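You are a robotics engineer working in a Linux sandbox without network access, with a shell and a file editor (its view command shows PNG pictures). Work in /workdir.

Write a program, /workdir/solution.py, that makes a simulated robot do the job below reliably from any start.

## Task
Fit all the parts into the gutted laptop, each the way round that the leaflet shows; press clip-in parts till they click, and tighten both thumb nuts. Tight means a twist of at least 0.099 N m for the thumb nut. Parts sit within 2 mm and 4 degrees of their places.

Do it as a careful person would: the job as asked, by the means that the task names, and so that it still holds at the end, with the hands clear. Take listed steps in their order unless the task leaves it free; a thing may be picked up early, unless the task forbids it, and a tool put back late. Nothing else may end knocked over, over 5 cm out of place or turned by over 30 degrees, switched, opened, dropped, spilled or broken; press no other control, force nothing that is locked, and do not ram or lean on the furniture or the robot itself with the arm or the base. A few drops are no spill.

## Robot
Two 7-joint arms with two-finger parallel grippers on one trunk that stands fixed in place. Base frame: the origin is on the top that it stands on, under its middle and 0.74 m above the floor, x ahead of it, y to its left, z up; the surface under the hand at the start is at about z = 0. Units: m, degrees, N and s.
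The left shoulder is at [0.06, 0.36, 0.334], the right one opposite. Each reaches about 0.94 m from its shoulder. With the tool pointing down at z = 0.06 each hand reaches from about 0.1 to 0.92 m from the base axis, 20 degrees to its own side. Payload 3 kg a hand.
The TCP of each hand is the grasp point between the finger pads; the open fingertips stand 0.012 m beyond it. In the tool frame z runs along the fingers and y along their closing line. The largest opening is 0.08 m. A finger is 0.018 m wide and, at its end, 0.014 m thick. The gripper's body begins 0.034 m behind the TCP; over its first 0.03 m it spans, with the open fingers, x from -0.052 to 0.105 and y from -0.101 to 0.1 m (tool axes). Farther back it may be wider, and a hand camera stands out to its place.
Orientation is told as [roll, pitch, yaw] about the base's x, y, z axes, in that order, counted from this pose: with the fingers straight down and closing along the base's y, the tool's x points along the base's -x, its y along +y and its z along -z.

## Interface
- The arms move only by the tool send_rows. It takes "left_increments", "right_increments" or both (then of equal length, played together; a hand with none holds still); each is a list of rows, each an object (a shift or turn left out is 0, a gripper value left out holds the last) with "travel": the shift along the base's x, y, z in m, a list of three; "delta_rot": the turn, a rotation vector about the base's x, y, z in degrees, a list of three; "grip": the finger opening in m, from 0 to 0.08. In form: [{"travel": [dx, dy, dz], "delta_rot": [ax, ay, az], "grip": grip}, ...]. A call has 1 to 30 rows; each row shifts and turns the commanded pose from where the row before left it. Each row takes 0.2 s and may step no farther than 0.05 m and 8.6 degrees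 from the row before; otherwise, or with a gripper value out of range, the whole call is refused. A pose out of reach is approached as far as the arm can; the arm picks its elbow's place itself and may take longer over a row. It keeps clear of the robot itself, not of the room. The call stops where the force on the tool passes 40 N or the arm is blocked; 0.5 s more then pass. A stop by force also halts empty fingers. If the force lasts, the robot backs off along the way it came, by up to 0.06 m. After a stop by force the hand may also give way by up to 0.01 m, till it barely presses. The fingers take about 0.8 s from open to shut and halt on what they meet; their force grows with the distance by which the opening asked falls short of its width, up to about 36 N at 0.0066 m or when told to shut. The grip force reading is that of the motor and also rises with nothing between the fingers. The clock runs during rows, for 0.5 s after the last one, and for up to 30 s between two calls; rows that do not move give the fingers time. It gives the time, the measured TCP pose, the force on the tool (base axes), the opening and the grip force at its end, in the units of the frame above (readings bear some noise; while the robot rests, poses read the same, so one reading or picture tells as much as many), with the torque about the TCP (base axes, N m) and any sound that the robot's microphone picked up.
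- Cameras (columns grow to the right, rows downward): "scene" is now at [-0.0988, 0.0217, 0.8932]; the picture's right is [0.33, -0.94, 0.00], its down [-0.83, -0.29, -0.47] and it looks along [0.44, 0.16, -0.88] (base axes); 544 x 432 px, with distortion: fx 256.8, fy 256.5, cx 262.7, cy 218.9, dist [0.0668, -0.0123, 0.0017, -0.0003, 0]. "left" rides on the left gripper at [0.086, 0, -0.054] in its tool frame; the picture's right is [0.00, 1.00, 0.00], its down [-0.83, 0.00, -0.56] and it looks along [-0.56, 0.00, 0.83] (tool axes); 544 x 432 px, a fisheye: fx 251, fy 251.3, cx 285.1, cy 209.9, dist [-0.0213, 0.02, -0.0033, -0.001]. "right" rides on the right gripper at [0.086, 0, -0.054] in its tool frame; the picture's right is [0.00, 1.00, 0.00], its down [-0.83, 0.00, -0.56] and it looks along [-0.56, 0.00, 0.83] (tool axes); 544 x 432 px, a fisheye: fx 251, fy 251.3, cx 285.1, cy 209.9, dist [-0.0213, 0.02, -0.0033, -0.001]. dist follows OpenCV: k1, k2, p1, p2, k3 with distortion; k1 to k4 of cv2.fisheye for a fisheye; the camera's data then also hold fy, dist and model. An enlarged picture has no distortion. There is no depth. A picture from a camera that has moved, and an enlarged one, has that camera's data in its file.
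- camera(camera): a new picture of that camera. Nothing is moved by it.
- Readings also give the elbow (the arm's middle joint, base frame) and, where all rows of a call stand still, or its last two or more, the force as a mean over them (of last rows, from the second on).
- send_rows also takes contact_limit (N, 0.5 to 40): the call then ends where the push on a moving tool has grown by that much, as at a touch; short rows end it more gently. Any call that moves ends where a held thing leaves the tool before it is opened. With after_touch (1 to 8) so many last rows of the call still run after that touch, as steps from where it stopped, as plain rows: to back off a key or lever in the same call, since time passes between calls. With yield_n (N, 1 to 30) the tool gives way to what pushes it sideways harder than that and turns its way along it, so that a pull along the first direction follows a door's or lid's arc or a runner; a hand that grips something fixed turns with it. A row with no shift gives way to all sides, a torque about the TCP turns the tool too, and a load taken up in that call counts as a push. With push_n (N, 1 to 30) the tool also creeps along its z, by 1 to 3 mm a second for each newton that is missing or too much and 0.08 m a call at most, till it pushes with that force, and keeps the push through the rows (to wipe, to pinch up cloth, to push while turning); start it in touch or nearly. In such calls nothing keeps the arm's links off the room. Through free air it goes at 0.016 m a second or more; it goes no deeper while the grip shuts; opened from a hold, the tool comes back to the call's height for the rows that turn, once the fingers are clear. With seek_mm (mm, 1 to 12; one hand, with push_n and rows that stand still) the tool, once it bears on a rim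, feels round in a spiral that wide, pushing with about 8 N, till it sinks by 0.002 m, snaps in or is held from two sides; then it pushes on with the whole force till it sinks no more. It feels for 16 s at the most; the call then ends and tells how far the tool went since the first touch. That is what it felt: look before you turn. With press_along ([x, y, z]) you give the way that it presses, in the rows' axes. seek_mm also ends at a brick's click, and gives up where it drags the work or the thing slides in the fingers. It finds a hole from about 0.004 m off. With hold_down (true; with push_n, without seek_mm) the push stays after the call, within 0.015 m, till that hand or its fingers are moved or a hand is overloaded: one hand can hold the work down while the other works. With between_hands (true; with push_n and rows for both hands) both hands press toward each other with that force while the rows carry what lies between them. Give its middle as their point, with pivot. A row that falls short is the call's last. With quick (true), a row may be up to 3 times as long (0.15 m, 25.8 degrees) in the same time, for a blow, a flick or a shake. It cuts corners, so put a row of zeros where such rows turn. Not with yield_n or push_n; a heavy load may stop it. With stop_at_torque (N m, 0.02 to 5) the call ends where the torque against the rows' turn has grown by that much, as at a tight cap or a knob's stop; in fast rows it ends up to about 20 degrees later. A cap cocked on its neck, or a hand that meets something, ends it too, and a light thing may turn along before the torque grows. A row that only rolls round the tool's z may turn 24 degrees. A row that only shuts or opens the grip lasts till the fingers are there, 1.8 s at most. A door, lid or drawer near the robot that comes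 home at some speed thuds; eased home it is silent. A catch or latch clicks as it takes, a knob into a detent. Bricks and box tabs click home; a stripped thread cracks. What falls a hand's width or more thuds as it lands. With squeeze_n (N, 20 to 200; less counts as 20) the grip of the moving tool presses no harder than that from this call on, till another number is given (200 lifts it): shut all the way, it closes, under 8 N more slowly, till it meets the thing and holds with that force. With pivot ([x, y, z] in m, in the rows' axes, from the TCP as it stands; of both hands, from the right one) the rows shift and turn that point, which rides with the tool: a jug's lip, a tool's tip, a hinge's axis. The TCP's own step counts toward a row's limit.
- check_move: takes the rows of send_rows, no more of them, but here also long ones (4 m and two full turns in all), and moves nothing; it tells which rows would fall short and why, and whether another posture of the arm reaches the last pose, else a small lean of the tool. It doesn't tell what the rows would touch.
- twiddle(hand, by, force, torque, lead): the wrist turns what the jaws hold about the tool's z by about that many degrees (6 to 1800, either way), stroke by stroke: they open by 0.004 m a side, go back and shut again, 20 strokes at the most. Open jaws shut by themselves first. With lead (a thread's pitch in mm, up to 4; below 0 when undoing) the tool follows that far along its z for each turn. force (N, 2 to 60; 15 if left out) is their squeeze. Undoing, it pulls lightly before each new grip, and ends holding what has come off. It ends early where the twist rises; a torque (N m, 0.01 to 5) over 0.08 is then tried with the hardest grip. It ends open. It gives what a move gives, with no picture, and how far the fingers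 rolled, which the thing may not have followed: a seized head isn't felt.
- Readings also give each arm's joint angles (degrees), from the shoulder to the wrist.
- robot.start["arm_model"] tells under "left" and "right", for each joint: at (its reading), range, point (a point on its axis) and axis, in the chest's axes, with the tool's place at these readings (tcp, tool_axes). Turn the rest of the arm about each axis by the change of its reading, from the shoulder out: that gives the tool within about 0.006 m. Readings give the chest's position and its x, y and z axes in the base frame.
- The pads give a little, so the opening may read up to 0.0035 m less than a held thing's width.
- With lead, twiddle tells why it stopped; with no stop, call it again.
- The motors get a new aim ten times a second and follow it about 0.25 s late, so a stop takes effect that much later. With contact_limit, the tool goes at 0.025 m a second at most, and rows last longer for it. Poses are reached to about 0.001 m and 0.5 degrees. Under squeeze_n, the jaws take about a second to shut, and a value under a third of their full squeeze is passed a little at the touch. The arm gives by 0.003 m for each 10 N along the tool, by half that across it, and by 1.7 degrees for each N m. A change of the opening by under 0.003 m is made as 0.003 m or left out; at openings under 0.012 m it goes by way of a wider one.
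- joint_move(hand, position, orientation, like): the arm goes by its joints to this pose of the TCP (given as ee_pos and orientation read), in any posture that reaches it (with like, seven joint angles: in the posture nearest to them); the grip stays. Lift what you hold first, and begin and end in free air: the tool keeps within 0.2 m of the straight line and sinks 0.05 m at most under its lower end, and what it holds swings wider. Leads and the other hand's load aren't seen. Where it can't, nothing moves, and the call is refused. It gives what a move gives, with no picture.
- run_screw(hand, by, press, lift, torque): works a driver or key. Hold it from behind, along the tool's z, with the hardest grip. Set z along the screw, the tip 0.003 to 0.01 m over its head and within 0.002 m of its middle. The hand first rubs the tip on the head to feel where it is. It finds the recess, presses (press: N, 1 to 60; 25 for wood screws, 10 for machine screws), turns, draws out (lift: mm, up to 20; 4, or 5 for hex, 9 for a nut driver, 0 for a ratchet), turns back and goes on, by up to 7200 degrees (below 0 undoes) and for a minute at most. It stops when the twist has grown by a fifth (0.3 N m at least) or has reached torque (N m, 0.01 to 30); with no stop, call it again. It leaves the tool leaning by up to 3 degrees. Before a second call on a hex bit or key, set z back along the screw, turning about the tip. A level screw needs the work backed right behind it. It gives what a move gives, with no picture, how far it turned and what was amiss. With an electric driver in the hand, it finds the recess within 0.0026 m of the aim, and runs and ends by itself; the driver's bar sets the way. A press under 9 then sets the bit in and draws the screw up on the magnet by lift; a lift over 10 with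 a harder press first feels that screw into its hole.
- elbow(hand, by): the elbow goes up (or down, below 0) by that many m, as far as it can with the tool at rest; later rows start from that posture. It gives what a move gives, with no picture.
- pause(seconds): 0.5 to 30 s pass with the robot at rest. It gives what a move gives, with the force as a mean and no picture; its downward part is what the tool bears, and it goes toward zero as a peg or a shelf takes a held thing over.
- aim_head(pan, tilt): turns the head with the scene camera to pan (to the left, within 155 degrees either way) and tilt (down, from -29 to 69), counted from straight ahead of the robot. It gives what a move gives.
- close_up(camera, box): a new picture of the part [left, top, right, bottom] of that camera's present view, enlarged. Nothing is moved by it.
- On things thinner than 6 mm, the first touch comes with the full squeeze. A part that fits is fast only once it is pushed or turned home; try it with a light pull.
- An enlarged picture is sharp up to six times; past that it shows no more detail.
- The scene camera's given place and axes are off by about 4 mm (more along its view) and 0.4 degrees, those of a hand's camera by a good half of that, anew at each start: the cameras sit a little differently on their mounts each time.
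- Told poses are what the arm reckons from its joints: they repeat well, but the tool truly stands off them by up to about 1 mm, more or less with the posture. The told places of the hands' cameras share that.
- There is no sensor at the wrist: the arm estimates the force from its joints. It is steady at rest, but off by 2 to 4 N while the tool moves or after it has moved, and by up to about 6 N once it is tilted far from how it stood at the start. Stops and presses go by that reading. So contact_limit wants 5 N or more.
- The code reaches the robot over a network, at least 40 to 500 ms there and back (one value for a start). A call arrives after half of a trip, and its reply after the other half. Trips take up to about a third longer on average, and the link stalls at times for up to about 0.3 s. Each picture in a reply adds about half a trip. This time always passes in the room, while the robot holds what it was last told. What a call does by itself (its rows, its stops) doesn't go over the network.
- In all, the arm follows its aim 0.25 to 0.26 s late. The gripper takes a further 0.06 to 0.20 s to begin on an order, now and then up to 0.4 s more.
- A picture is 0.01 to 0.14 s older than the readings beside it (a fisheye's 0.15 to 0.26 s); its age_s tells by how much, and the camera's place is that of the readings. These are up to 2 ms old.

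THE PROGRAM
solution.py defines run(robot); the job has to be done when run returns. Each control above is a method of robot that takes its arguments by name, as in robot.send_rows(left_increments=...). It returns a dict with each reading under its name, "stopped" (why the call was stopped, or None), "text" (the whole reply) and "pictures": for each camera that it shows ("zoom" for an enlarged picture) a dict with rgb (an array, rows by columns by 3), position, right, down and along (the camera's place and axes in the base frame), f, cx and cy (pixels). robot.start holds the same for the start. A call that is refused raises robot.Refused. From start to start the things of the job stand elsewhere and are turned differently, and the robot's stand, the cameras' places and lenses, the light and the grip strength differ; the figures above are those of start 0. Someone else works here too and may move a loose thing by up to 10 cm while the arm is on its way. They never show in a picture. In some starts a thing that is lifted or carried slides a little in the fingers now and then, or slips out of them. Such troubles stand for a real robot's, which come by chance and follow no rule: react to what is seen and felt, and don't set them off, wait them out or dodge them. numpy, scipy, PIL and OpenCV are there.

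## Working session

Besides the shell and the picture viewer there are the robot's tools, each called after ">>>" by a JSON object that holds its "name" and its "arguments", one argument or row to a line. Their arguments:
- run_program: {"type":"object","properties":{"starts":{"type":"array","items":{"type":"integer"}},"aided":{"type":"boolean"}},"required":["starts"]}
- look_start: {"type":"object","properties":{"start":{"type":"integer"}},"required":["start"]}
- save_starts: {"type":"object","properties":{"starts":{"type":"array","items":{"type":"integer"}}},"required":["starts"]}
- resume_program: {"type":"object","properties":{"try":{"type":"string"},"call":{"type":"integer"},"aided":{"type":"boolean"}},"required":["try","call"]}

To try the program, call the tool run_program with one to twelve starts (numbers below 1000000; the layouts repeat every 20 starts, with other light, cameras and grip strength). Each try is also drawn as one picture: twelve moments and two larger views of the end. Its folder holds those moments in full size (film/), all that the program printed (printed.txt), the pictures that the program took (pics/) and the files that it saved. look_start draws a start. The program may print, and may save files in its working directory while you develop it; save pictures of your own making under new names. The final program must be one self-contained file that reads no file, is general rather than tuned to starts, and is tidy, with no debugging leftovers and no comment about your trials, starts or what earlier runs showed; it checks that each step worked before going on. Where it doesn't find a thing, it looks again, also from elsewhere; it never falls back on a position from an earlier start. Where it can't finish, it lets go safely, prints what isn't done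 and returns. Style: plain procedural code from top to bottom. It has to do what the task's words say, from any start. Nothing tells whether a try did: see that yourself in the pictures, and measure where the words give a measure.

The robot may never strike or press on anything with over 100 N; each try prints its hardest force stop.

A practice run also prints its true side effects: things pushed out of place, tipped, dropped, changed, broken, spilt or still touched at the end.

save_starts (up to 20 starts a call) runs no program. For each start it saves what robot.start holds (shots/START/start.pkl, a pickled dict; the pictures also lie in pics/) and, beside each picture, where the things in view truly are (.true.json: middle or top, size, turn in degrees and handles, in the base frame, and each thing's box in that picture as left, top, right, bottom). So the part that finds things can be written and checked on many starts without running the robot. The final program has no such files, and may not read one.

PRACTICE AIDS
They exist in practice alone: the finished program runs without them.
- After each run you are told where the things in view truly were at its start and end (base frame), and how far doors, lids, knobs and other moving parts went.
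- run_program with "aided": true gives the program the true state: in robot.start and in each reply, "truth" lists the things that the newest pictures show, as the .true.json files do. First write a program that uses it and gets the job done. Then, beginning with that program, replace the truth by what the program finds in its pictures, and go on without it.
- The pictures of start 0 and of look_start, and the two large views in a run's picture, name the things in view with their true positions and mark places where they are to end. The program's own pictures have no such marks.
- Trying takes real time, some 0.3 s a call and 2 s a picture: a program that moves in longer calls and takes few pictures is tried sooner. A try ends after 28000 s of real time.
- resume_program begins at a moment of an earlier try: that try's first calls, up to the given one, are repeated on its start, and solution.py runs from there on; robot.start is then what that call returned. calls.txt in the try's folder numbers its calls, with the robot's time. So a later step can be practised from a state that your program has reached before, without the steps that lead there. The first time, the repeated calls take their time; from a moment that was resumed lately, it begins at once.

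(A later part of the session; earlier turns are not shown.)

View /workdir/o.png

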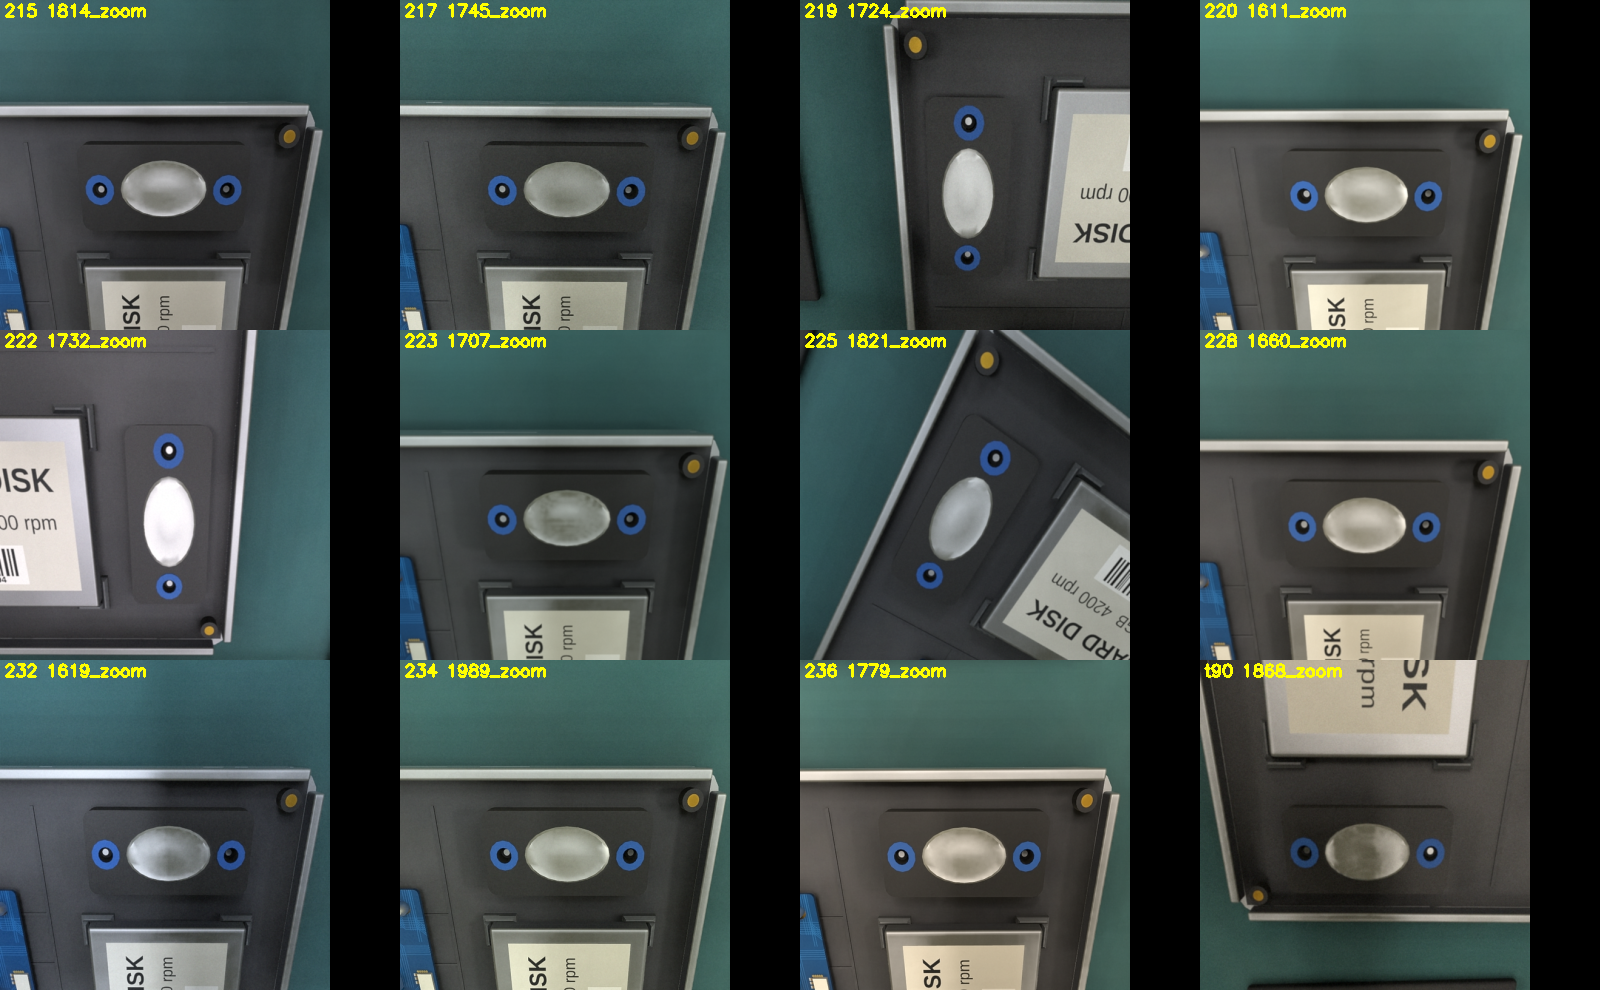

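View /workdir/runs/094_start234/film.png

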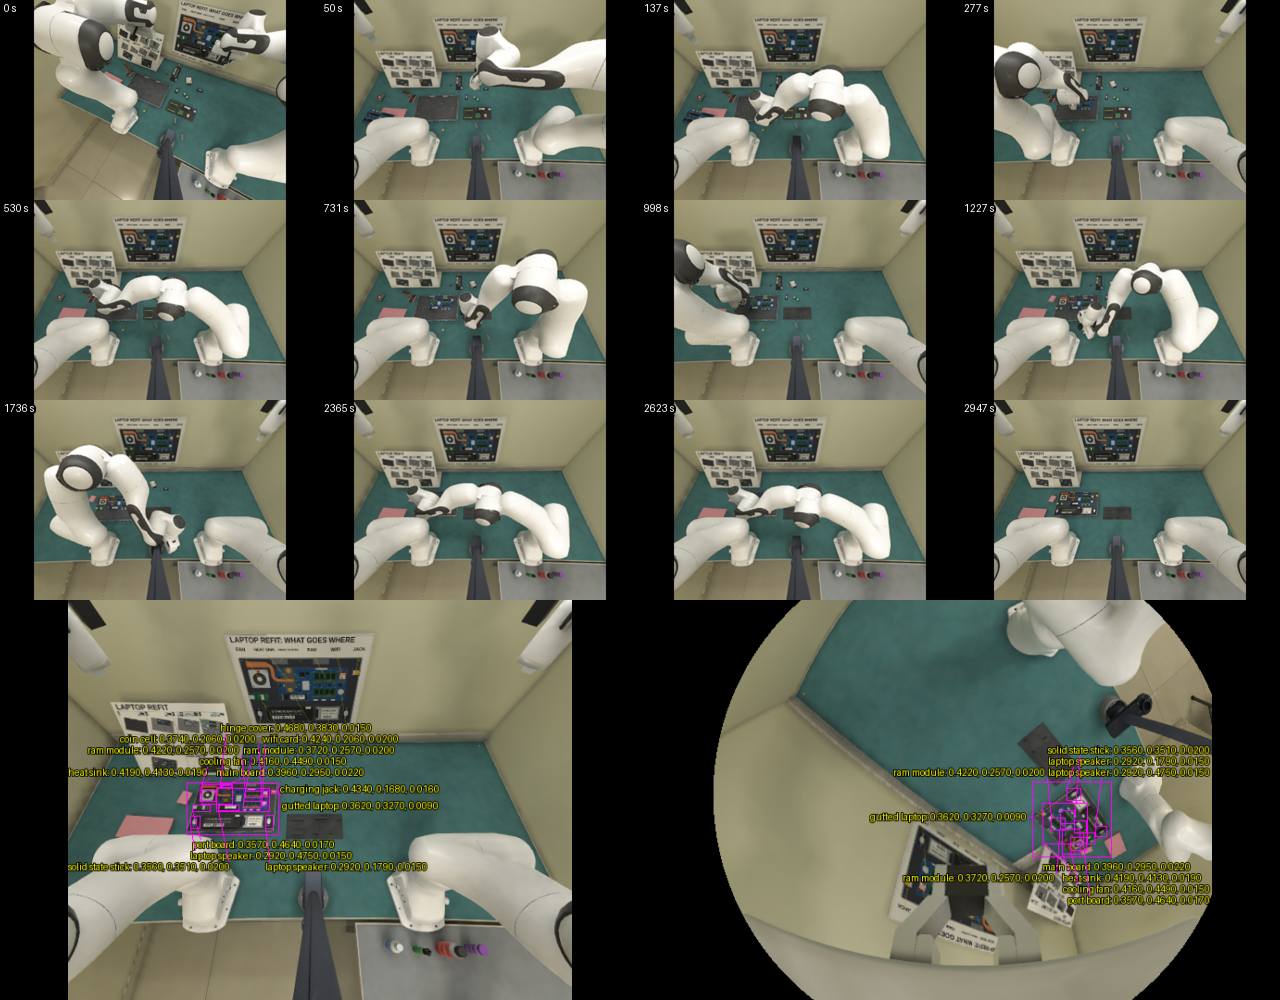

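```bash
cd /workdir; head -5 runs/094_start223/calls.txt | cut -c1-300; for d in runs/094_start*; do echo "== $d clicks: $(grep -ci click $d/calls.txt) thuds: $(grep -ci thud $d/calls.txt) twiddle: $(grep -c twiddle $d/calls.txt)"; grep -i "limit at\|left the tool\|stopped" $d/calls.txt | cut -c1-220 | head -8; done; grep -n "^STEPS" -A8 solution.py; grep -n "^CLIP_IN\|^EASILY_LIFTED" solution.py; awk '/^def screw_down/,/^def tighten_again/' solution.py; ls runs/094_start223/film
```

```text
1 1.4 s aim_head
2 1.4 s camera
3 3.7 s aim_head
4 3.8 s camera
5 5.5 s aim_head
== runs/094_start215 clicks: 0 thuds: 0 twiddle: 9
== runs/094_start217 clicks: 0 thuds: 0 twiddle: 8
== runs/094_start219 clicks: 0 thuds: 0 twiddle: 8
== runs/094_start220 clicks: 0 thuds: 0 twiddle: 8
== runs/094_start222 clicks: 0 thuds: 0 twiddle: 8
== runs/094_start223 clicks: 0 thuds: 0 twiddle: 8
== runs/094_start225 clicks: 0 thuds: 0 twiddle: 9
== runs/094_start228 clicks: 0 thuds: 0 twiddle: 8
== runs/094_start232 clicks: 0 thuds: 0 twiddle: 8
== runs/094_start234 clicks: 0 thuds: 0 twiddle: 8
== runs/094_start236 clicks: 0 thuds: 0 twiddle: 9
== runs/094_start90 clicks: 0 thuds: 0 twiddle: 8
226:STEPS = (("main board", 32, 34, 13),
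227-         ("processor", -36, 50, 17.9), ("solid state stick", -24, -6, 17.9), ("wifi card", 121, 62, 17.9),
228-         ("ram module", 70, 60, 17.9), ("ram module", 70, 10, 17.9), ("coin cell", 121, 12, 17.9),
229-         ("cooling fan", -123, 54, 10), ("port board", -137, -6, 11.9),
230-         ("heat sink", -36, 50, 10), ("thumb nut", -36, 80, 23.5), ("thumb nut", -36, 20, 23.5),
231-         ("hinge cover", -57, 105, 10), ("hinge cover", 57, 105, 10), ("charging jack", 158, 72, 10),
232-         ("hard disk", 85, -70, 10), ("battery", -44, -70, 10), ("speaker", -148, -70, 10), ("speaker", 148, -70, 10))
233-
234-# Grips that leave the fingers room in the laptop, the best first: where on the part (x, y), the closing line,
221:CLIP_IN = CARDS + BLOCKS + ("hard disk", "battery")
223:EASILY_LIFTED = ("main board", "hinge cover")           # the fingers work close beside these in later steps
def screw_down(robot, hand, left):
    """Run the nut down its stud, of which so much is left, and tighten it; tell whether the twist was reached."""
    start, (low, high) = tool_pose(hand), arms[hand]["range"][6]
    quarter = arms[hand]["load"] and low + 10 < posture(hand)[6] + 90 * mirror(hand) < high - 10
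    send(robot, hand, [{"delta_rot": [0, 0, -10]}] * 9 if quarter else [{}])
    arms[hand]["load"], to_go = None, 360 * (left / PITCH + 2)
    while to_go > 0 and not now["stopped"]:
        now.update(robot.twiddle(hand=hand, by=float(np.clip(to_go, 120, 720)), lead=PITCH / MM, torque=TIGHT))
        to_go -= max(now["fingers rolled"], 120)
    reached = "torque" in str(now["stopped"])
    now.update(robot.twiddle(hand=hand, by=120, lead=PITCH / MM, torque=1.25 * TIGHT, force=36))
    reached = reached or "torque" in str(now["stopped"])
    glide(robot, hand, raised(tool_pose(hand), 0.018), pace=0.006)
    if apart(start, tool_pose(hand)) > 3 * MM:
        find_laptop(robot)
    return reached


def tighten_again(robot, seat, place):
00_0s.png
01_49s.png
02_130s.png
03_262s.png
04_402s.png
05_687s.png
06_849s.png
07_1160s.png
08_1475s.png
09_2041s.png
10_2384s.png
11_2750s.png
```

```bash
cd /workdir; cat dev/t_pics.py; ls runs/094_start223/pics/*.png | sed 's/.*\///' | sort -n | tail -50 | tr '\n' ' '; echo; ls runs/094_start234/pics/*.png | sed 's/.*\///' | sort -n | tail -40 | tr '\n' ' '; tail -90 runs/094_start223/calls.txt | cut -c1-160
```

```text
import sys,glob,os,cv2,numpy as np
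run=sys.argv[1]; d='/workdir/runs/%s/pics/'%run
ids=[int(x) for x in sys.argv[2:]]
fs=sorted(glob.glob(d+'*.png'),key=lambda f:int(os.path.basename(f).split('_')[0]))
if len(ids)==2 and ids[1]-ids[0]>1: fs=[f for f in fs if ids[0]<=int(os.path.basename(f).split('_')[0])<=ids[1]]
else: fs=[f for f in fs if int(os.path.basename(f).split('_')[0]) in ids]
n=len(fs); c=2 if n<=4 else 3 if n<=9 else 4 if n<=16 else 6; W=1500//c; H=int(W*0.8)
o=np.zeros((H*((n+c-1)//c),W*c,3),np.uint8)
for k,f in enumerate(fs):
    im=cv2.imread(f); s=min(W/im.shape[1],H/im.shape[0]); im=cv2.resize(im,None,fx=s,fy=s,interpolation=cv2.INTER_AREA)[:H,:W]
    cv2.putText(im,os.path.basename(f)[:-4],(4,16),0,0.55,(0,255,255),2)
    o[k//c*H:k//c*H+im.shape[0],k%c*W:k%c*W+im.shape[1]]=im
cv2.imwrite('/workdir/o.png',o); print(n)
1368_zoom.png 1369_zoom.png 1398_zoom.png 1401_zoom.png 1405_zoom.png 1417_zoom.png 1426_zoom.png 1428_zoom.png 1429_zoom.png 1434_zoom.png 1436_zoom.png 1437_zoom.png 1444_zoom.png 1445_zoom.png 1462_zoom.png 1463_zoom.png 1492_zoom.png 1495_zoom.png 1513_zoom.png 1517_zoom.png 1520_zoom.png 1523_zoom.png 1527_zoom.png 1540_zoom.png 1546_zoom.png 1548_zoom.png 1549_zoom.png 1553_zoom.png 1554_zoom.png 1558_zoom.png 1559_zoom.png 1579_zoom.png 1580_zoom.png 1601_zoom.png 1604_zoom.png 1609_zoom.png 1614_zoom.png 1644_zoom.png 1651_zoom.png 1655_zoom.png 1667_zoom.png 1669_zoom.png 1670_zoom.png 1674_zoom.png 1675_zoom.png 1680_zoom.png 1682_zoom.png 1683_zoom.png 1706_zoom.png 1707_zoom.png 
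1767_zoom.png 1768_zoom.png 1772_zoom.png 1775_zoom.png 1780_zoom.png 1793_zoom.png 1795_zoom.png 1797_zoom.png 1798_zoom.png 1803_zoom.png 1804_zoom.png 1808_zoom.png 1809_zoom.png 1824_zoom.png 1825_zoom.png 1850_zoom.png 1856_zoom.png 1860_zoom.png 1872_zoom.png 1879_zoom.png 1880_zoom.png 1884_zoom.png 1885_zoom.png 1889_zoom.png 1890_zoom.png 1907_zoom.png 1908_zoom.png 1926_zoom.png 1934_zoom.png 1938_zoom.png 1951_zoom.png 1953_zoom.png 1955_zoom.png 1956_zoom.png 1962_zoom.png 1963_zoom.png 1967_zoom.png 1968_zoom.png 1988_zoom.png 1989_zoom.png 1691 2625.5 s send_rows
1692 2626.5 s send_rows
1693 2627.9 s send_rows
1694 2629.2 s send_rows
1695 2630.6 s send_rows
1696 2632.0 s send_rows
1697 2633.4 s send_rows
1698 2634.8 s send_rows
1699 2636.2 s send_rows
1700 2637.6 s send_rows
1701 2639.0 s send_rows
1702 2640.4 s send_rows
1703 2641.6 s send_rows
1704 2642.8 s send_rows
1705 2644.0 s send_rows
1706 2646.3 s joint_move
1707 2647.3 s send_rows
1708 2648.4 s send_rows
1709 2650.1 s send_rows
1710 2651.7 s send_rows
1711 2652.7 s send_rows
1712 2654.1 s send_rows
1713 2655.5 s send_rows
1714 2656.9 s send_rows
1715 2657.9 s send_rows
1716 2659.3 s send_rows
1717 2660.7 s send_rows
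1718 2662.0 s send_rows
1719 2663.4 s send_rows
1720 2664.8 s send_rows
1721 2666.2 s send_rows
1722 2667.6 s send_rows
1723 2669.0 s send_rows
1724 2670.4 s send_rows
1725 2671.4 s send_rows
1726 2672.6 s send_rows
1727 2673.6 s send_rows
1728 2674.7 s send_rows
1729 2677.0 s joint_move
1730 2678.0 s send_rows
1731 2679.2 s send_rows
1732 2681.0 s send_rows
1733 2682.6 s send_rows
1734 2683.6 s send_rows
1735 2685.0 s send_rows
1736 2686.4 s send_rows
1737 2687.8 s send_rows
1738 2688.8 s send_rows
1739 2690.2 s send_rows
1740 2691.6 s send_rows
1741 2693.0 s send_rows
1742 2694.4 s send_rows
1743 2696.0 s send_rows
1744 2697.4 s send_rows
1745 2698.8 s send_rows
1746 2700.2 s send_rows
1747 2701.6 s send_rows
1748 2703.0 s send_rows
1749 2704.4 s send_rows
1750 2705.6 s send_rows
1751 2706.8 s send_rows
1752 2708.0 s send_rows
1753 2711.3 s joint_move
1754 2712.8 s joint_move
1755 2715.1 s joint_move
1756 2716.6 s joint_move
1757 2718.8 s joint_move
1758 2719.8 s send_rows
1759 2721.0 s send_rows
1760 2722.8 s send_rows
1761 2724.3 s send_rows
1762 2725.7 s send_rows
1763 2727.1 s send_rows
1764 2728.5 s send_rows
1765 2729.9 s send_rows
1766 2730.9 s send_rows
1767 2732.3 s send_rows
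1768 2733.7 s send_rows
1769 2735.1 s send_rows
1770 2736.5 s send_rows
1771 2737.9 s send_rows
1772 2739.3 s send_rows
1773 2740.7 s send_rows
1774 2741.8 s send_rows
1775 2743.0 s send_rows
1776 2744.0 s send_rows
1777 2745.6 s joint_move
1778 2747.1 s joint_move
1779 2748.8 s joint_move
1780 2750.2 s joint_move
```

```bash
cd /workdir; python dev/t_pics.py 094_start234 1824 1910; cp o.png o1.png; ls runs/094_start223/pics/*.png | sed 's/.*\///' | sort -n | awk -F_ '$1>1080 && $1<1400' | tr '\n' ' '; python dev/t_pics.py 094_start223 1230 1400; cp o.png o2.png
python - <<'EOF'
import glob,cv2,numpy as np
runs=sorted(glob.glob('/workdir/runs/094_start*'))
for r in runs[:1]:
    print(cv2.imread(sorted(glob.glob(r+'/film/*'))[-1]).shape)
EOF
```

```text
14
1084_zoom.png 1085_zoom.png 1089_zoom.png 1090_zoom.png 1103_zoom.png 1104_zoom.png 1124_zoom.png 1126_zoom.png 1134_zoom.png 1139_zoom.png 1172_zoom.png 1176_zoom.png 1181_zoom.png 1193_zoom.png 1195_zoom.png 1196_zoom.png 1201_zoom.png 1202_zoom.png 1208_zoom.png 1209_zoom.png 1220_zoom.png 1221_zoom.png 1241_zoom.png 1244_zoom.png 1248_zoom.png 1261_zoom.png 1263_zoom.png 1264_zoom.png 1268_zoom.png 1269_zoom.png 1273_zoom.png 1274_zoom.png 1290_zoom.png 1291_zoom.png 1312_zoom.png 1320_zoom.png 1324_zoom.png 1337_zoom.png 1339_zoom.png 1340_zoom.png 1344_zoom.png 1345_zoom.png 1349_zoom.png 1350_zoom.png 1368_zoom.png 1369_zoom.png 1398_zoom.png 25
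(400, 640, 3)
```

View /workdir/o1.png

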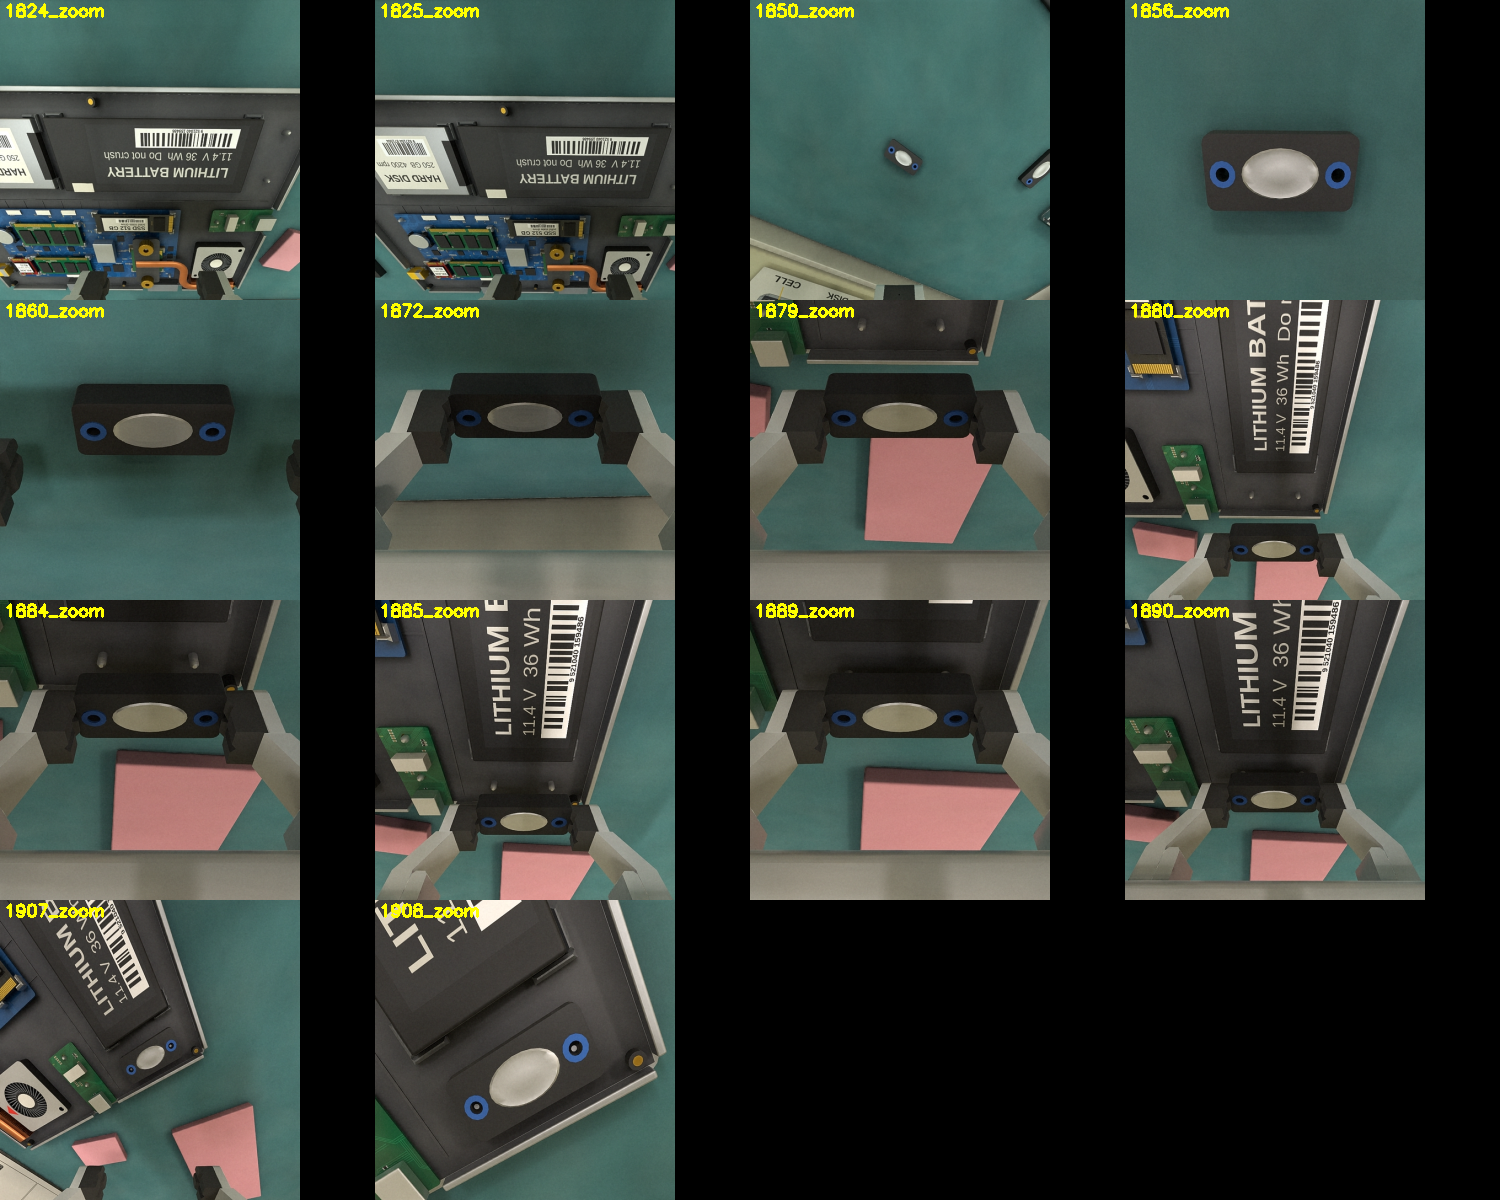

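View /workdir/o2.png

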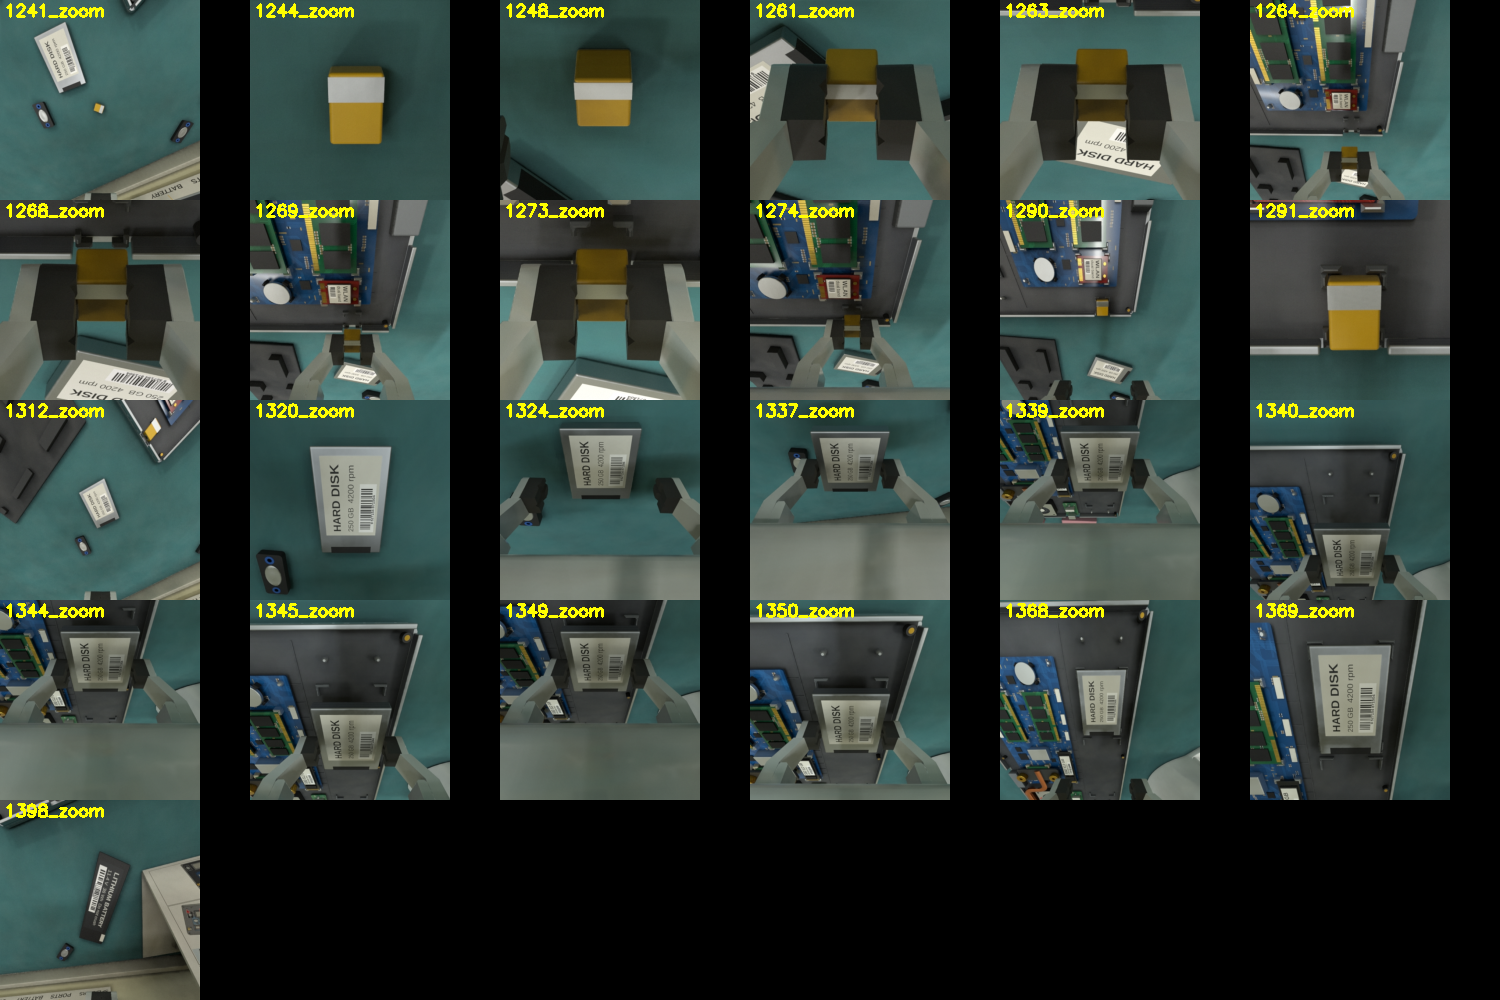

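```bash
cd /workdir; python dev/t_pics.py 094_start223 1103 1104 1124 1126 1134 1139 1220 1221 1264; cp o.png o1.png; sed -n 1100,1245p runs/094_start223/calls.txt | awk '{print $1,$4}' | uniq -f1 -c | tr '\n' ';'
```

```text
9
      4 1100 send_rows;      4 1104 joint_move;      1 1108 close_up;      1 1109 joint_move;      1 1110 send_rows;      1 1111 close_up;      1 1112 joint_move;      3 1113 send_rows;      1 1116 close_up;     11 1117 send_rows;      1 1128 close_up;      1 1129 joint_move;      2 1130 close_up;      4 1132 send_rows;      2 1136 close_up;      5 1138 send_rows;      2 1143 close_up;      8 1145 send_rows;      1 1153 joint_move;      1 1154 send_rows;      2 1155 close_up;      1 1157 joint_move;     16 1158 send_rows;      2 1174 joint_move;      1 1176 close_up;      1 1177 joint_move;      1 1178 send_rows;      1 1179 close_up;      1 1180 joint_move;      2 1181 send_rows;      1 1183 close_up;     11 1184 send_rows;      1 1195 close_up;      1 1196 joint_move;      2 1197 close_up;      3 1199 send_rows;      2 1202 close_up;      3 1204 send_rows;      2 1207 close_up;     13 1209 send_rows;      1 1222 joint_move;      1 1223 send_rows;      2 1224 close_up;      1 1226 joint_move;     17 1227 send_rows;      2 1244 joint_move;
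```

View /workdir/o1.png

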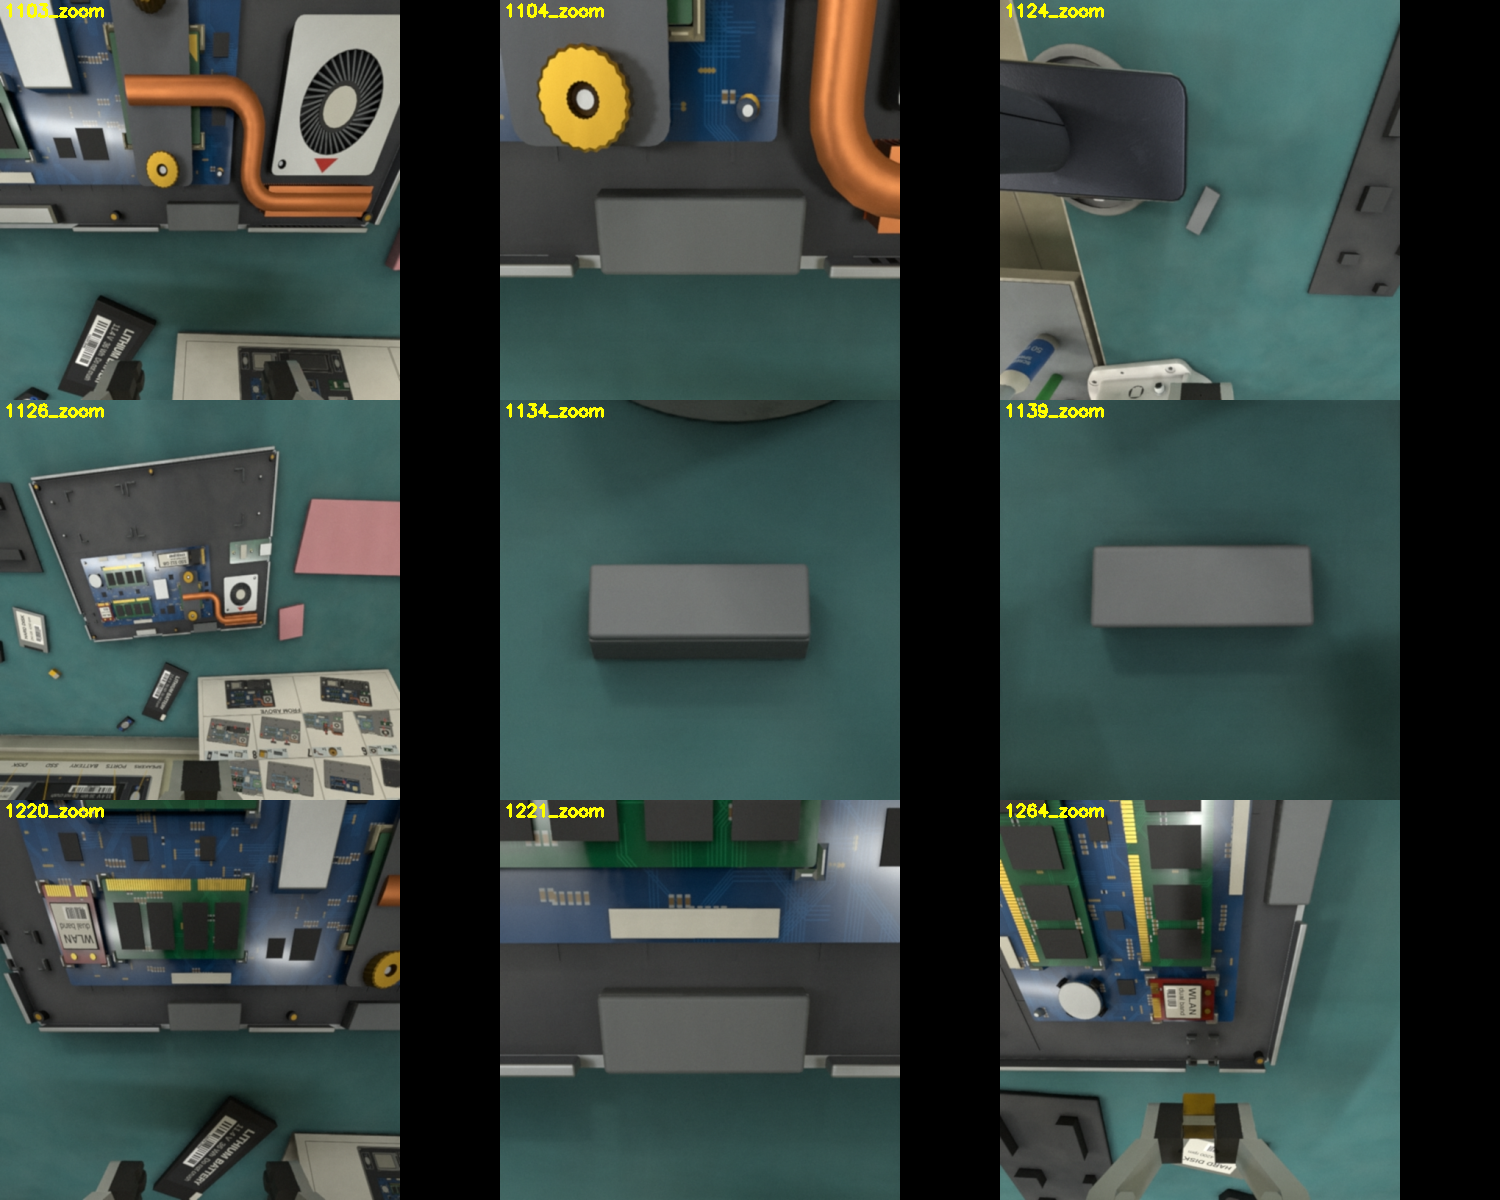

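```bash
cd /workdir; for s in 223 225 220; do echo "== $s"; n=$(grep -n close_up runs/094_start$s/calls.txt | tail -1 | cut -d: -f1); tail -n +$n runs/094_start$s/calls.txt | awk '{print $1,$4}' | uniq -f1 -c | awk '{printf "%s@%s x%s; ",$3,$2,$1}'; echo; done; echo; sed -n 985,1105p runs/094_start223/calls.txt | awk '{print $1,$4}' | uniq -f1 -c | awk '{printf "%s@%s x%s; ",$3,$2,$1}'; echo; awk '/^def push/,/^def [a-oq-z]/' solution.py; grep -n "^TIGHT\|TIGHT =\|TIGHT," solution.py | head
```

```text
== 223
close_up@1632 x1; joint_move@1633 x1; send_rows@1634 x18; joint_move@1652 x1; send_rows@1653 x27; joint_move@1680 x5; send_rows@1685 x21; joint_move@1706 x1; send_rows@1707 x22; joint_move@1729 x1; send_rows@1730 x23; joint_move@1753 x5; send_rows@1758 x19; joint_move@1777 x4; 
== 225
close_up@1738 x1; joint_move@1739 x7; send_rows@1746 x17; joint_move@1763 x1; send_rows@1764 x27; joint_move@1791 x5; send_rows@1796 x23; joint_move@1819 x1; send_rows@1820 x20; joint_move@1840 x5; send_rows@1845 x18; joint_move@1863 x4; 
== 220
close_up@1539 x1; joint_move@1540 x1; send_rows@1541 x20; joint_move@1561 x1; send_rows@1562 x30; joint_move@1592 x5; send_rows@1597 x22; joint_move@1619 x5; send_rows@1624 x19; joint_move@1643 x4; 

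joint_move@985 x6; send_rows@991 x1; close_up@992 x1; joint_move@993 x1; send_rows@994 x3; close_up@997 x1; send_rows@998 x11; close_up@1009 x1; send_rows@1010 x1; close_up@1011 x1; joint_move@1012 x1; close_up@1013 x1; send_rows@1014 x1; close_up@1015 x2; send_rows@1017 x4; close_up@1021 x2; send_rows@1023 x3; close_up@1026 x2; send_rows@1028 x10; joint_move@1038 x1; send_rows@1039 x1; close_up@1040 x2; joint_move@1042 x1; send_rows@1043 x15; joint_move@1058 x2; close_up@1060 x1; joint_move@1061 x1; close_up@1062 x1; joint_move@1063 x6; send_rows@1069 x1; close_up@1070 x1; joint_move@1071 x1; send_rows@1072 x3; close_up@1075 x1; send_rows@1076 x11; joint_move@1087 x6; send_rows@1093 x11; joint_move@1104 x2; 
def push(robot, hand, rest, most, since):
    """Bear down bit by bit, easing any load from the side, till something has snapped or the force is reached."""
    start = tool_pose(hand)[2, 3]
    while not snapped(since) and start - tool_pose(hand)[2, 3] < 6 * MM:
        load = force(hand) - rest
        shift = np.r_[0.07 * MM * load[:2], -np.clip((most - load[2]) * 0.3, 0.5, 1.6) * MM]
        if load[2] > most or send(robot, hand, [{"travel": (shift / 2).tolist()}] * 2 + [{}] * 2):
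            break
    level, load = tool_pose(hand)[2, 3], force(hand)[2] - rest[2]
    send(robot, hand, [{"travel": [0, 0, 0.1 * MM * max(load, 0) + MM]}] * 3)
    return level


def grip(robot, hand, opening):
216:PITCH, TIGHT = 0.8 * MM, 0.125        # the studs' thread, and the twist to tighten to (N m)
1877:    now.update(robot.twiddle(hand=hand, by=120, lead=PITCH / MM, torque=1.25 * TIGHT, force=36))
```

```bash
cd /workdir; python - <<'EOF'
import cv2,numpy as np
o=[cv2.imread('/workdir/runs/094_start%d/film.png'%s)[600:] for s in (223,225)]
cv2.imwrite('/workdir/o.png',cv2.resize(np.vstack(o),None,fx=1.4,fy=1.4,interpolation=cv2.INTER_CUBIC))
EOF
awk '/^def look_over/,/^def [a-km-z]/' solution.py | head -30
```

```text
def look_over(robot, point, height, reach, turned=0):
    """A view of a point from above, by the handier arm that can get there; None if neither can."""
    for hand in sorted(HANDS, key=lambda h: strain(h, point)):
        try:
            overlook(robot, hand, point, height, turned)
            return picture_of(robot, hand, point, reach)
        except Trouble as trouble:
            print(f"Looking with the other hand: {trouble}.")
    return None


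def strain(hand, point):
```

View /workdir/o.png

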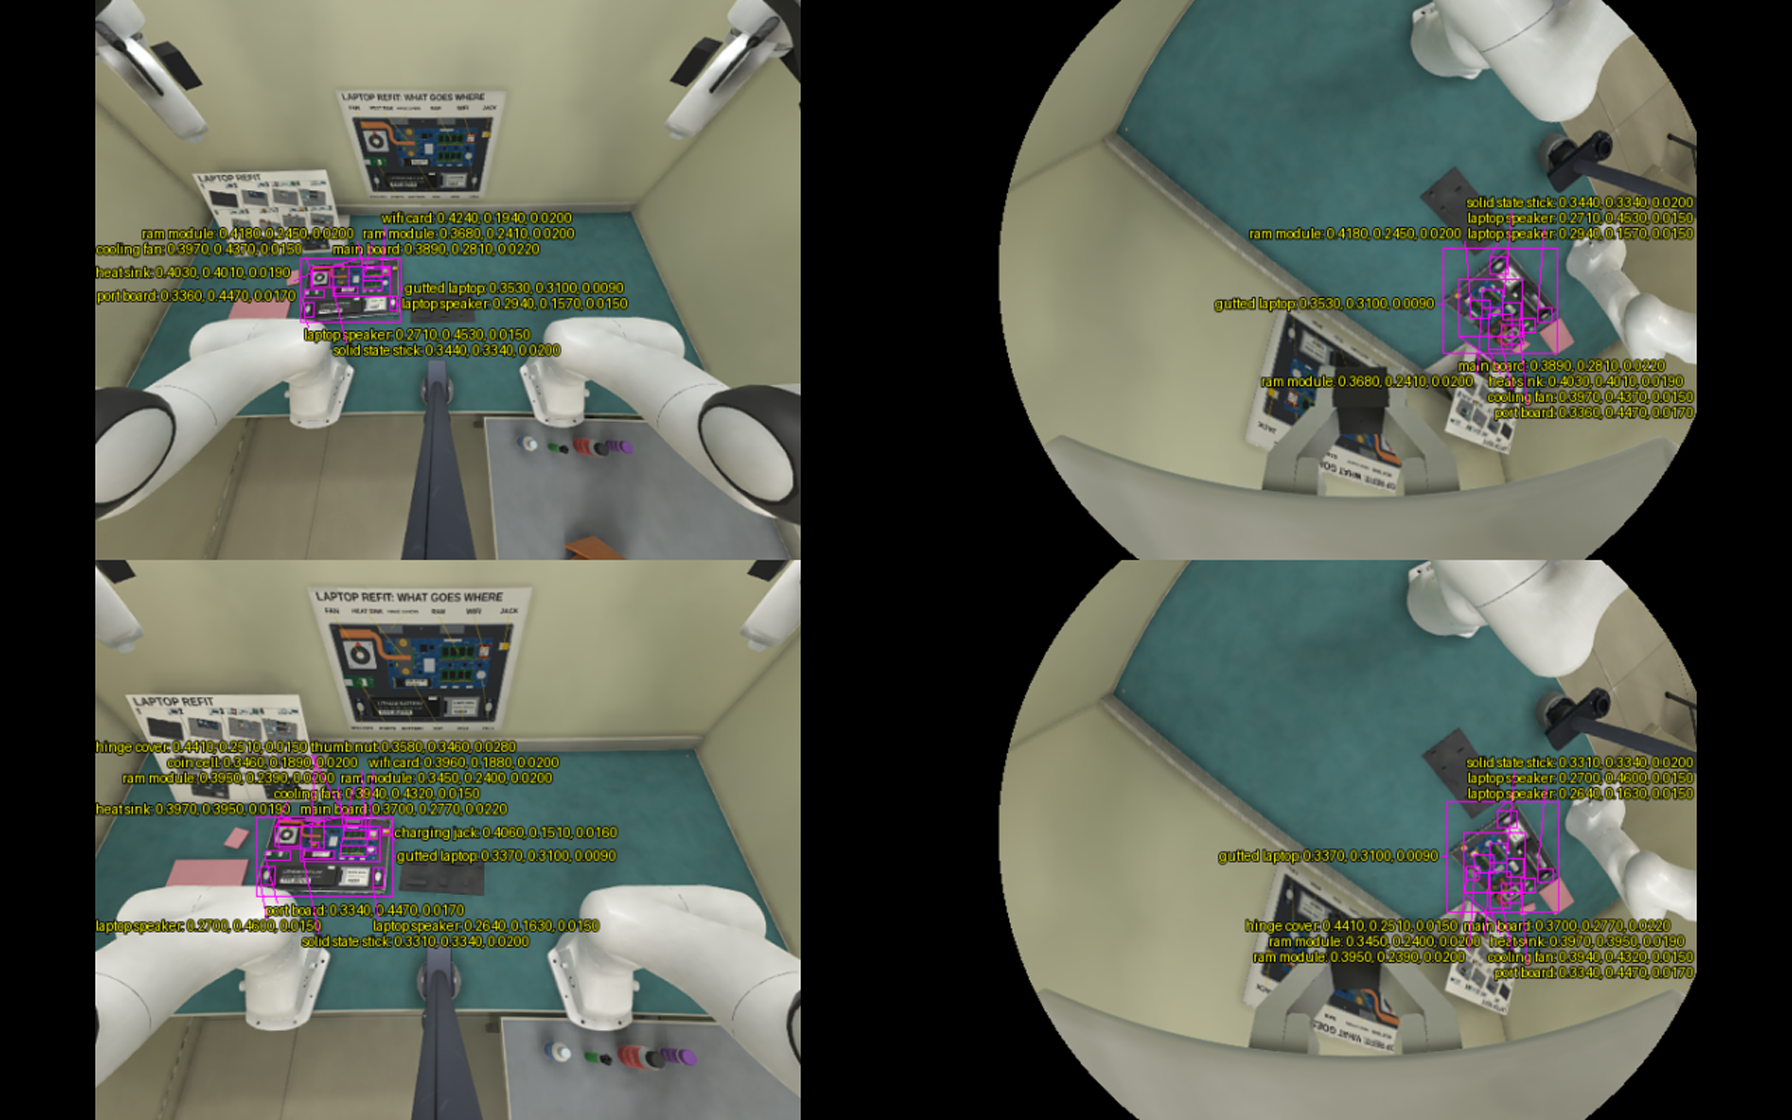

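```bash
cd /workdir; cmp solution.py runs/094_start223/solution.py && cp solution.py solution_094.py && cat > solution.py <<'EOF'
import numpy as np


def run(robot):
    found = {}

    def note(reply):
        truth = reply.get("truth") or []
        for thing in truth:
            found.setdefault(str({k: v for k, v in thing.items() if "box" not in k})[:200], 0)

    note(robot.start)
    for camera in ("left", "right", "scene"):
        note(robot.camera(camera=camera))
    hand = min(("left", "right"), key=lambda h: robot.start[h + "_ee_pos"][2])
    for _ in range(2):
        note(robot.send_rows(**{hand + "_increments": [{"travel": [0, 0, 0.02]}] * 3}))
        note(robot.camera(camera=hand))
        for x in (20, 190, 360):
            for y in (10, 150):
                note(robot.close_up(camera=hand, box=[x, y, x + 180, y + 150]))
    for line in sorted(found):
        print(line)
EOF
```

```text
(no output)
```

>>> {"name": "resume_program", "arguments": {
  "try": "094_start223",
  "call": 1776,
  "aided": true
}}

```text
start 223: the program ran to its end; ended at 2748 s after 19 calls; force stops 1, the hardest at 40 N; side effects: none; picture: runs/095_start223/film.png
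truly, at the start (base frame, m): gutted laptop middle [0.313, 0.307, 0.009], turned -84.0 degrees; main board middle [0.37, 0.798, 0.015], turned -62.0 degrees; heat sink middle [0.399, 0.591, 0.009], turned -76.0 degrees; cooling fan middle [0.395, 0.715, 0.005], turned -86.0 degrees; port board middle [0.19, -0.179, 0.005], turned -180.0 degrees; laptop speaker middle [0.672, 0.173, 0.005], turned 44.0 degrees; laptop speaker middle [0.474, -0.061, 0.005], turned -111.0 degrees; processor middle [0.252, -0.027, 0.015], turned -89.0 degrees; ram module middle [0.244, 0.047, 0.016], turned -89.0 degrees; ram module middle [0.306, 0.048, 0.016], turned -89.0 degrees; solid state stick middle [0.31, -0.05, 0.016], turned -89.0 degrees; wifi card middle [0.253, -0.087, 0.016], turned -89.0 degrees; coin cell middle [0.307, -0.122, 0.016], turned -89.0 degrees; thumb nut middle [0.564, 0.029, 0.005], turned 115.0 degrees; thumb nut middle [0.391, -0.169, 0.005], turned 146.0 degrees; charging jack middle [0.525, 0.044, 0.006], turned -143.0 degrees
truly, at the end (base frame, m): gutted laptop middle [0.353, 0.311, 0.009], turned -86.0 degrees; main board middle [0.389, 0.282, 0.022], turned -86.0 degrees; heat sink middle [0.403, 0.402, 0.019], turned -85.0 degrees; cooling fan middle [0.397, 0.438, 0.015], turned -86.0 degrees; port board middle [0.336, 0.447, 0.017], turned -84.0 degrees; laptop speaker middle [0.294, 0.158, 0.015], turned -86.0 degrees; laptop speaker middle [0.272, 0.443, 0.018], turned 94.0 degrees; processor middle [0.4, 0.351, 0.019], turned -86.0 degrees; ram module middle [0.368, 0.242, 0.02], turned -86.0 degrees; ram module middle [0.418, 0.246, 0.02], turned -86.0 degrees; solid state stick middle [0.345, 0.334, 0.02], turned -85.0 degrees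; wifi card middle [0.424, 0.195, 0.02], turned -86.0 degrees; coin cell middle [0.374, 0.191, 0.02], turned -87.0 degrees; thumb nut middle [0.37, 0.348, 0.028], turned -176.0 degrees; thumb nut middle [0.43, 0.353, 0.028], turned -136.0 degrees; charging jack middle [0.438, 0.154, 0.018], turned -86.0 degrees
{'name': 'charging jack', 'centre': [0.438, 0.154, 0.018], 'size': [0.018, 0.014, 0.011], 'yaw': -86.0, 'tilt': 19, 'foot_top_z': [0.01, 0.026]}
{'name': 'coin cell', 'centre': [0.374, 0.191, 0.02], 'size': [0.02, 0.02, 0.003], 'yaw': -87.0, 'tilt': 0, 'foot_top_z': [0.018, 0.021]}
{'name': 'cooling fan', 'centre': [0.397, 0.438, 0.015], 'size': [0.056, 0.056, 0.01], 'yaw': -86.0, 'tilt': 0, 'foot_top_z': [0.01, 0.02]}
{'name': 'gutted laptop', 'centre': [0.353, 0.311, 0.009], 'size': [0.34, 0.23, 0.018], 'yaw': -86.0, 'tilt': 0, 'foot_top_z': [0.0, 0.019]}
{'name': 'heat sink', 'centre': [0.403, 0.402, 0.019], 'size': [0.131, 0.092, 0.017], 'yaw': -85.0, 'tilt': 0, 'foot_top_z': [0.01, 0.027]}
{'name': 'hinge cover', 'centre': [0.462, 0.262, 0.015], 'size': [0.044, 0.016, 0.011], 'yaw': -85.0, 'tilt': 0, 'foot_top_z': [0.01, 0.021]}
{'name': 'laptop speaker', 'centre': [0.272, 0.443, 0.018], 'size': [0.024, 0.05, 0.009], 'yaw': 94.0, 'tilt': 19, 'foot_top_z': [0.01, 0.026]}
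{'name': 'laptop speaker', 'centre': [0.294, 0.158, 0.015], 'size': [0.024, 0.05, 0.009], 'yaw': -86.0, 'tilt': 0, 'foot_top_z': [0.01, 0.019]}
{'name': 'main board', 'centre': [0.389, 0.282, 0.022], 'size': [0.208, 0.108, 0.017], 'yaw': -86.0, 'tilt': 0, 'foot_top_z': [0.013, 0.03]}
{'name': 'port board', 'centre': [0.336, 0.447, 0.017], 'size': [0.063, 0.028, 0.009], 'yaw': -84.0, 'tilt': 0, 'foot_top_z': [0.012, 0.022]}
{'name': 'processor', 'centre': [0.4, 0.351, 0.019], 'size': [0.038, 0.038, 0.003], 'yaw': -86.0, 'tilt': 0, 'foot_top_z': [0.018, 0.021]}
{'name': 'ram module', 'centre': [0.368, 0.242, 0.02], 'size': [0.068, 0.03, 0.003], 'yaw': -86.0, 'tilt': 0, 'foot_top_z': [0.018, 0.021]}
{'name': 'ram module', 'centre': [0.418, 0.246, 0.02], 'size': [0.068, 0.03, 0.003], 'yaw': -86.0, 'tilt': 0, 'foot_top_z': [0.018, 0.021]}
{'name': 'solid state stick', 'centre': [0.345, 0.334, 0.02], 'size': [0.08, 0.022, 0.003], 'yaw': -85.0, 'tilt': 0, 'foot_top_z': [0.018, 0.021]}
{'name': 'thumb nut', 'centre': [0.37, 0.348, 0.028], 'size': [0.016, 0.016, 0.009], 'yaw': -176.0, 'tilt': 0, 'foot_top_z': [0.024, 0.033]}
{'name': 'thumb nut', 'centre': [0.43, 0.353, 0.028], 'size': [0.016, 0.016, 0.009], 'yaw': -136.0, 'tilt': 0, 'foot_top_z': [0.024, 0.033]}
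{'name': 'wifi card', 'centre': [0.424, 0.195, 0.02], 'size': [0.022, 0.03, 0.003], 'yaw': -86.0, 'tilt': 0, 'foot_top_z': [0.018, 0.021]}
```

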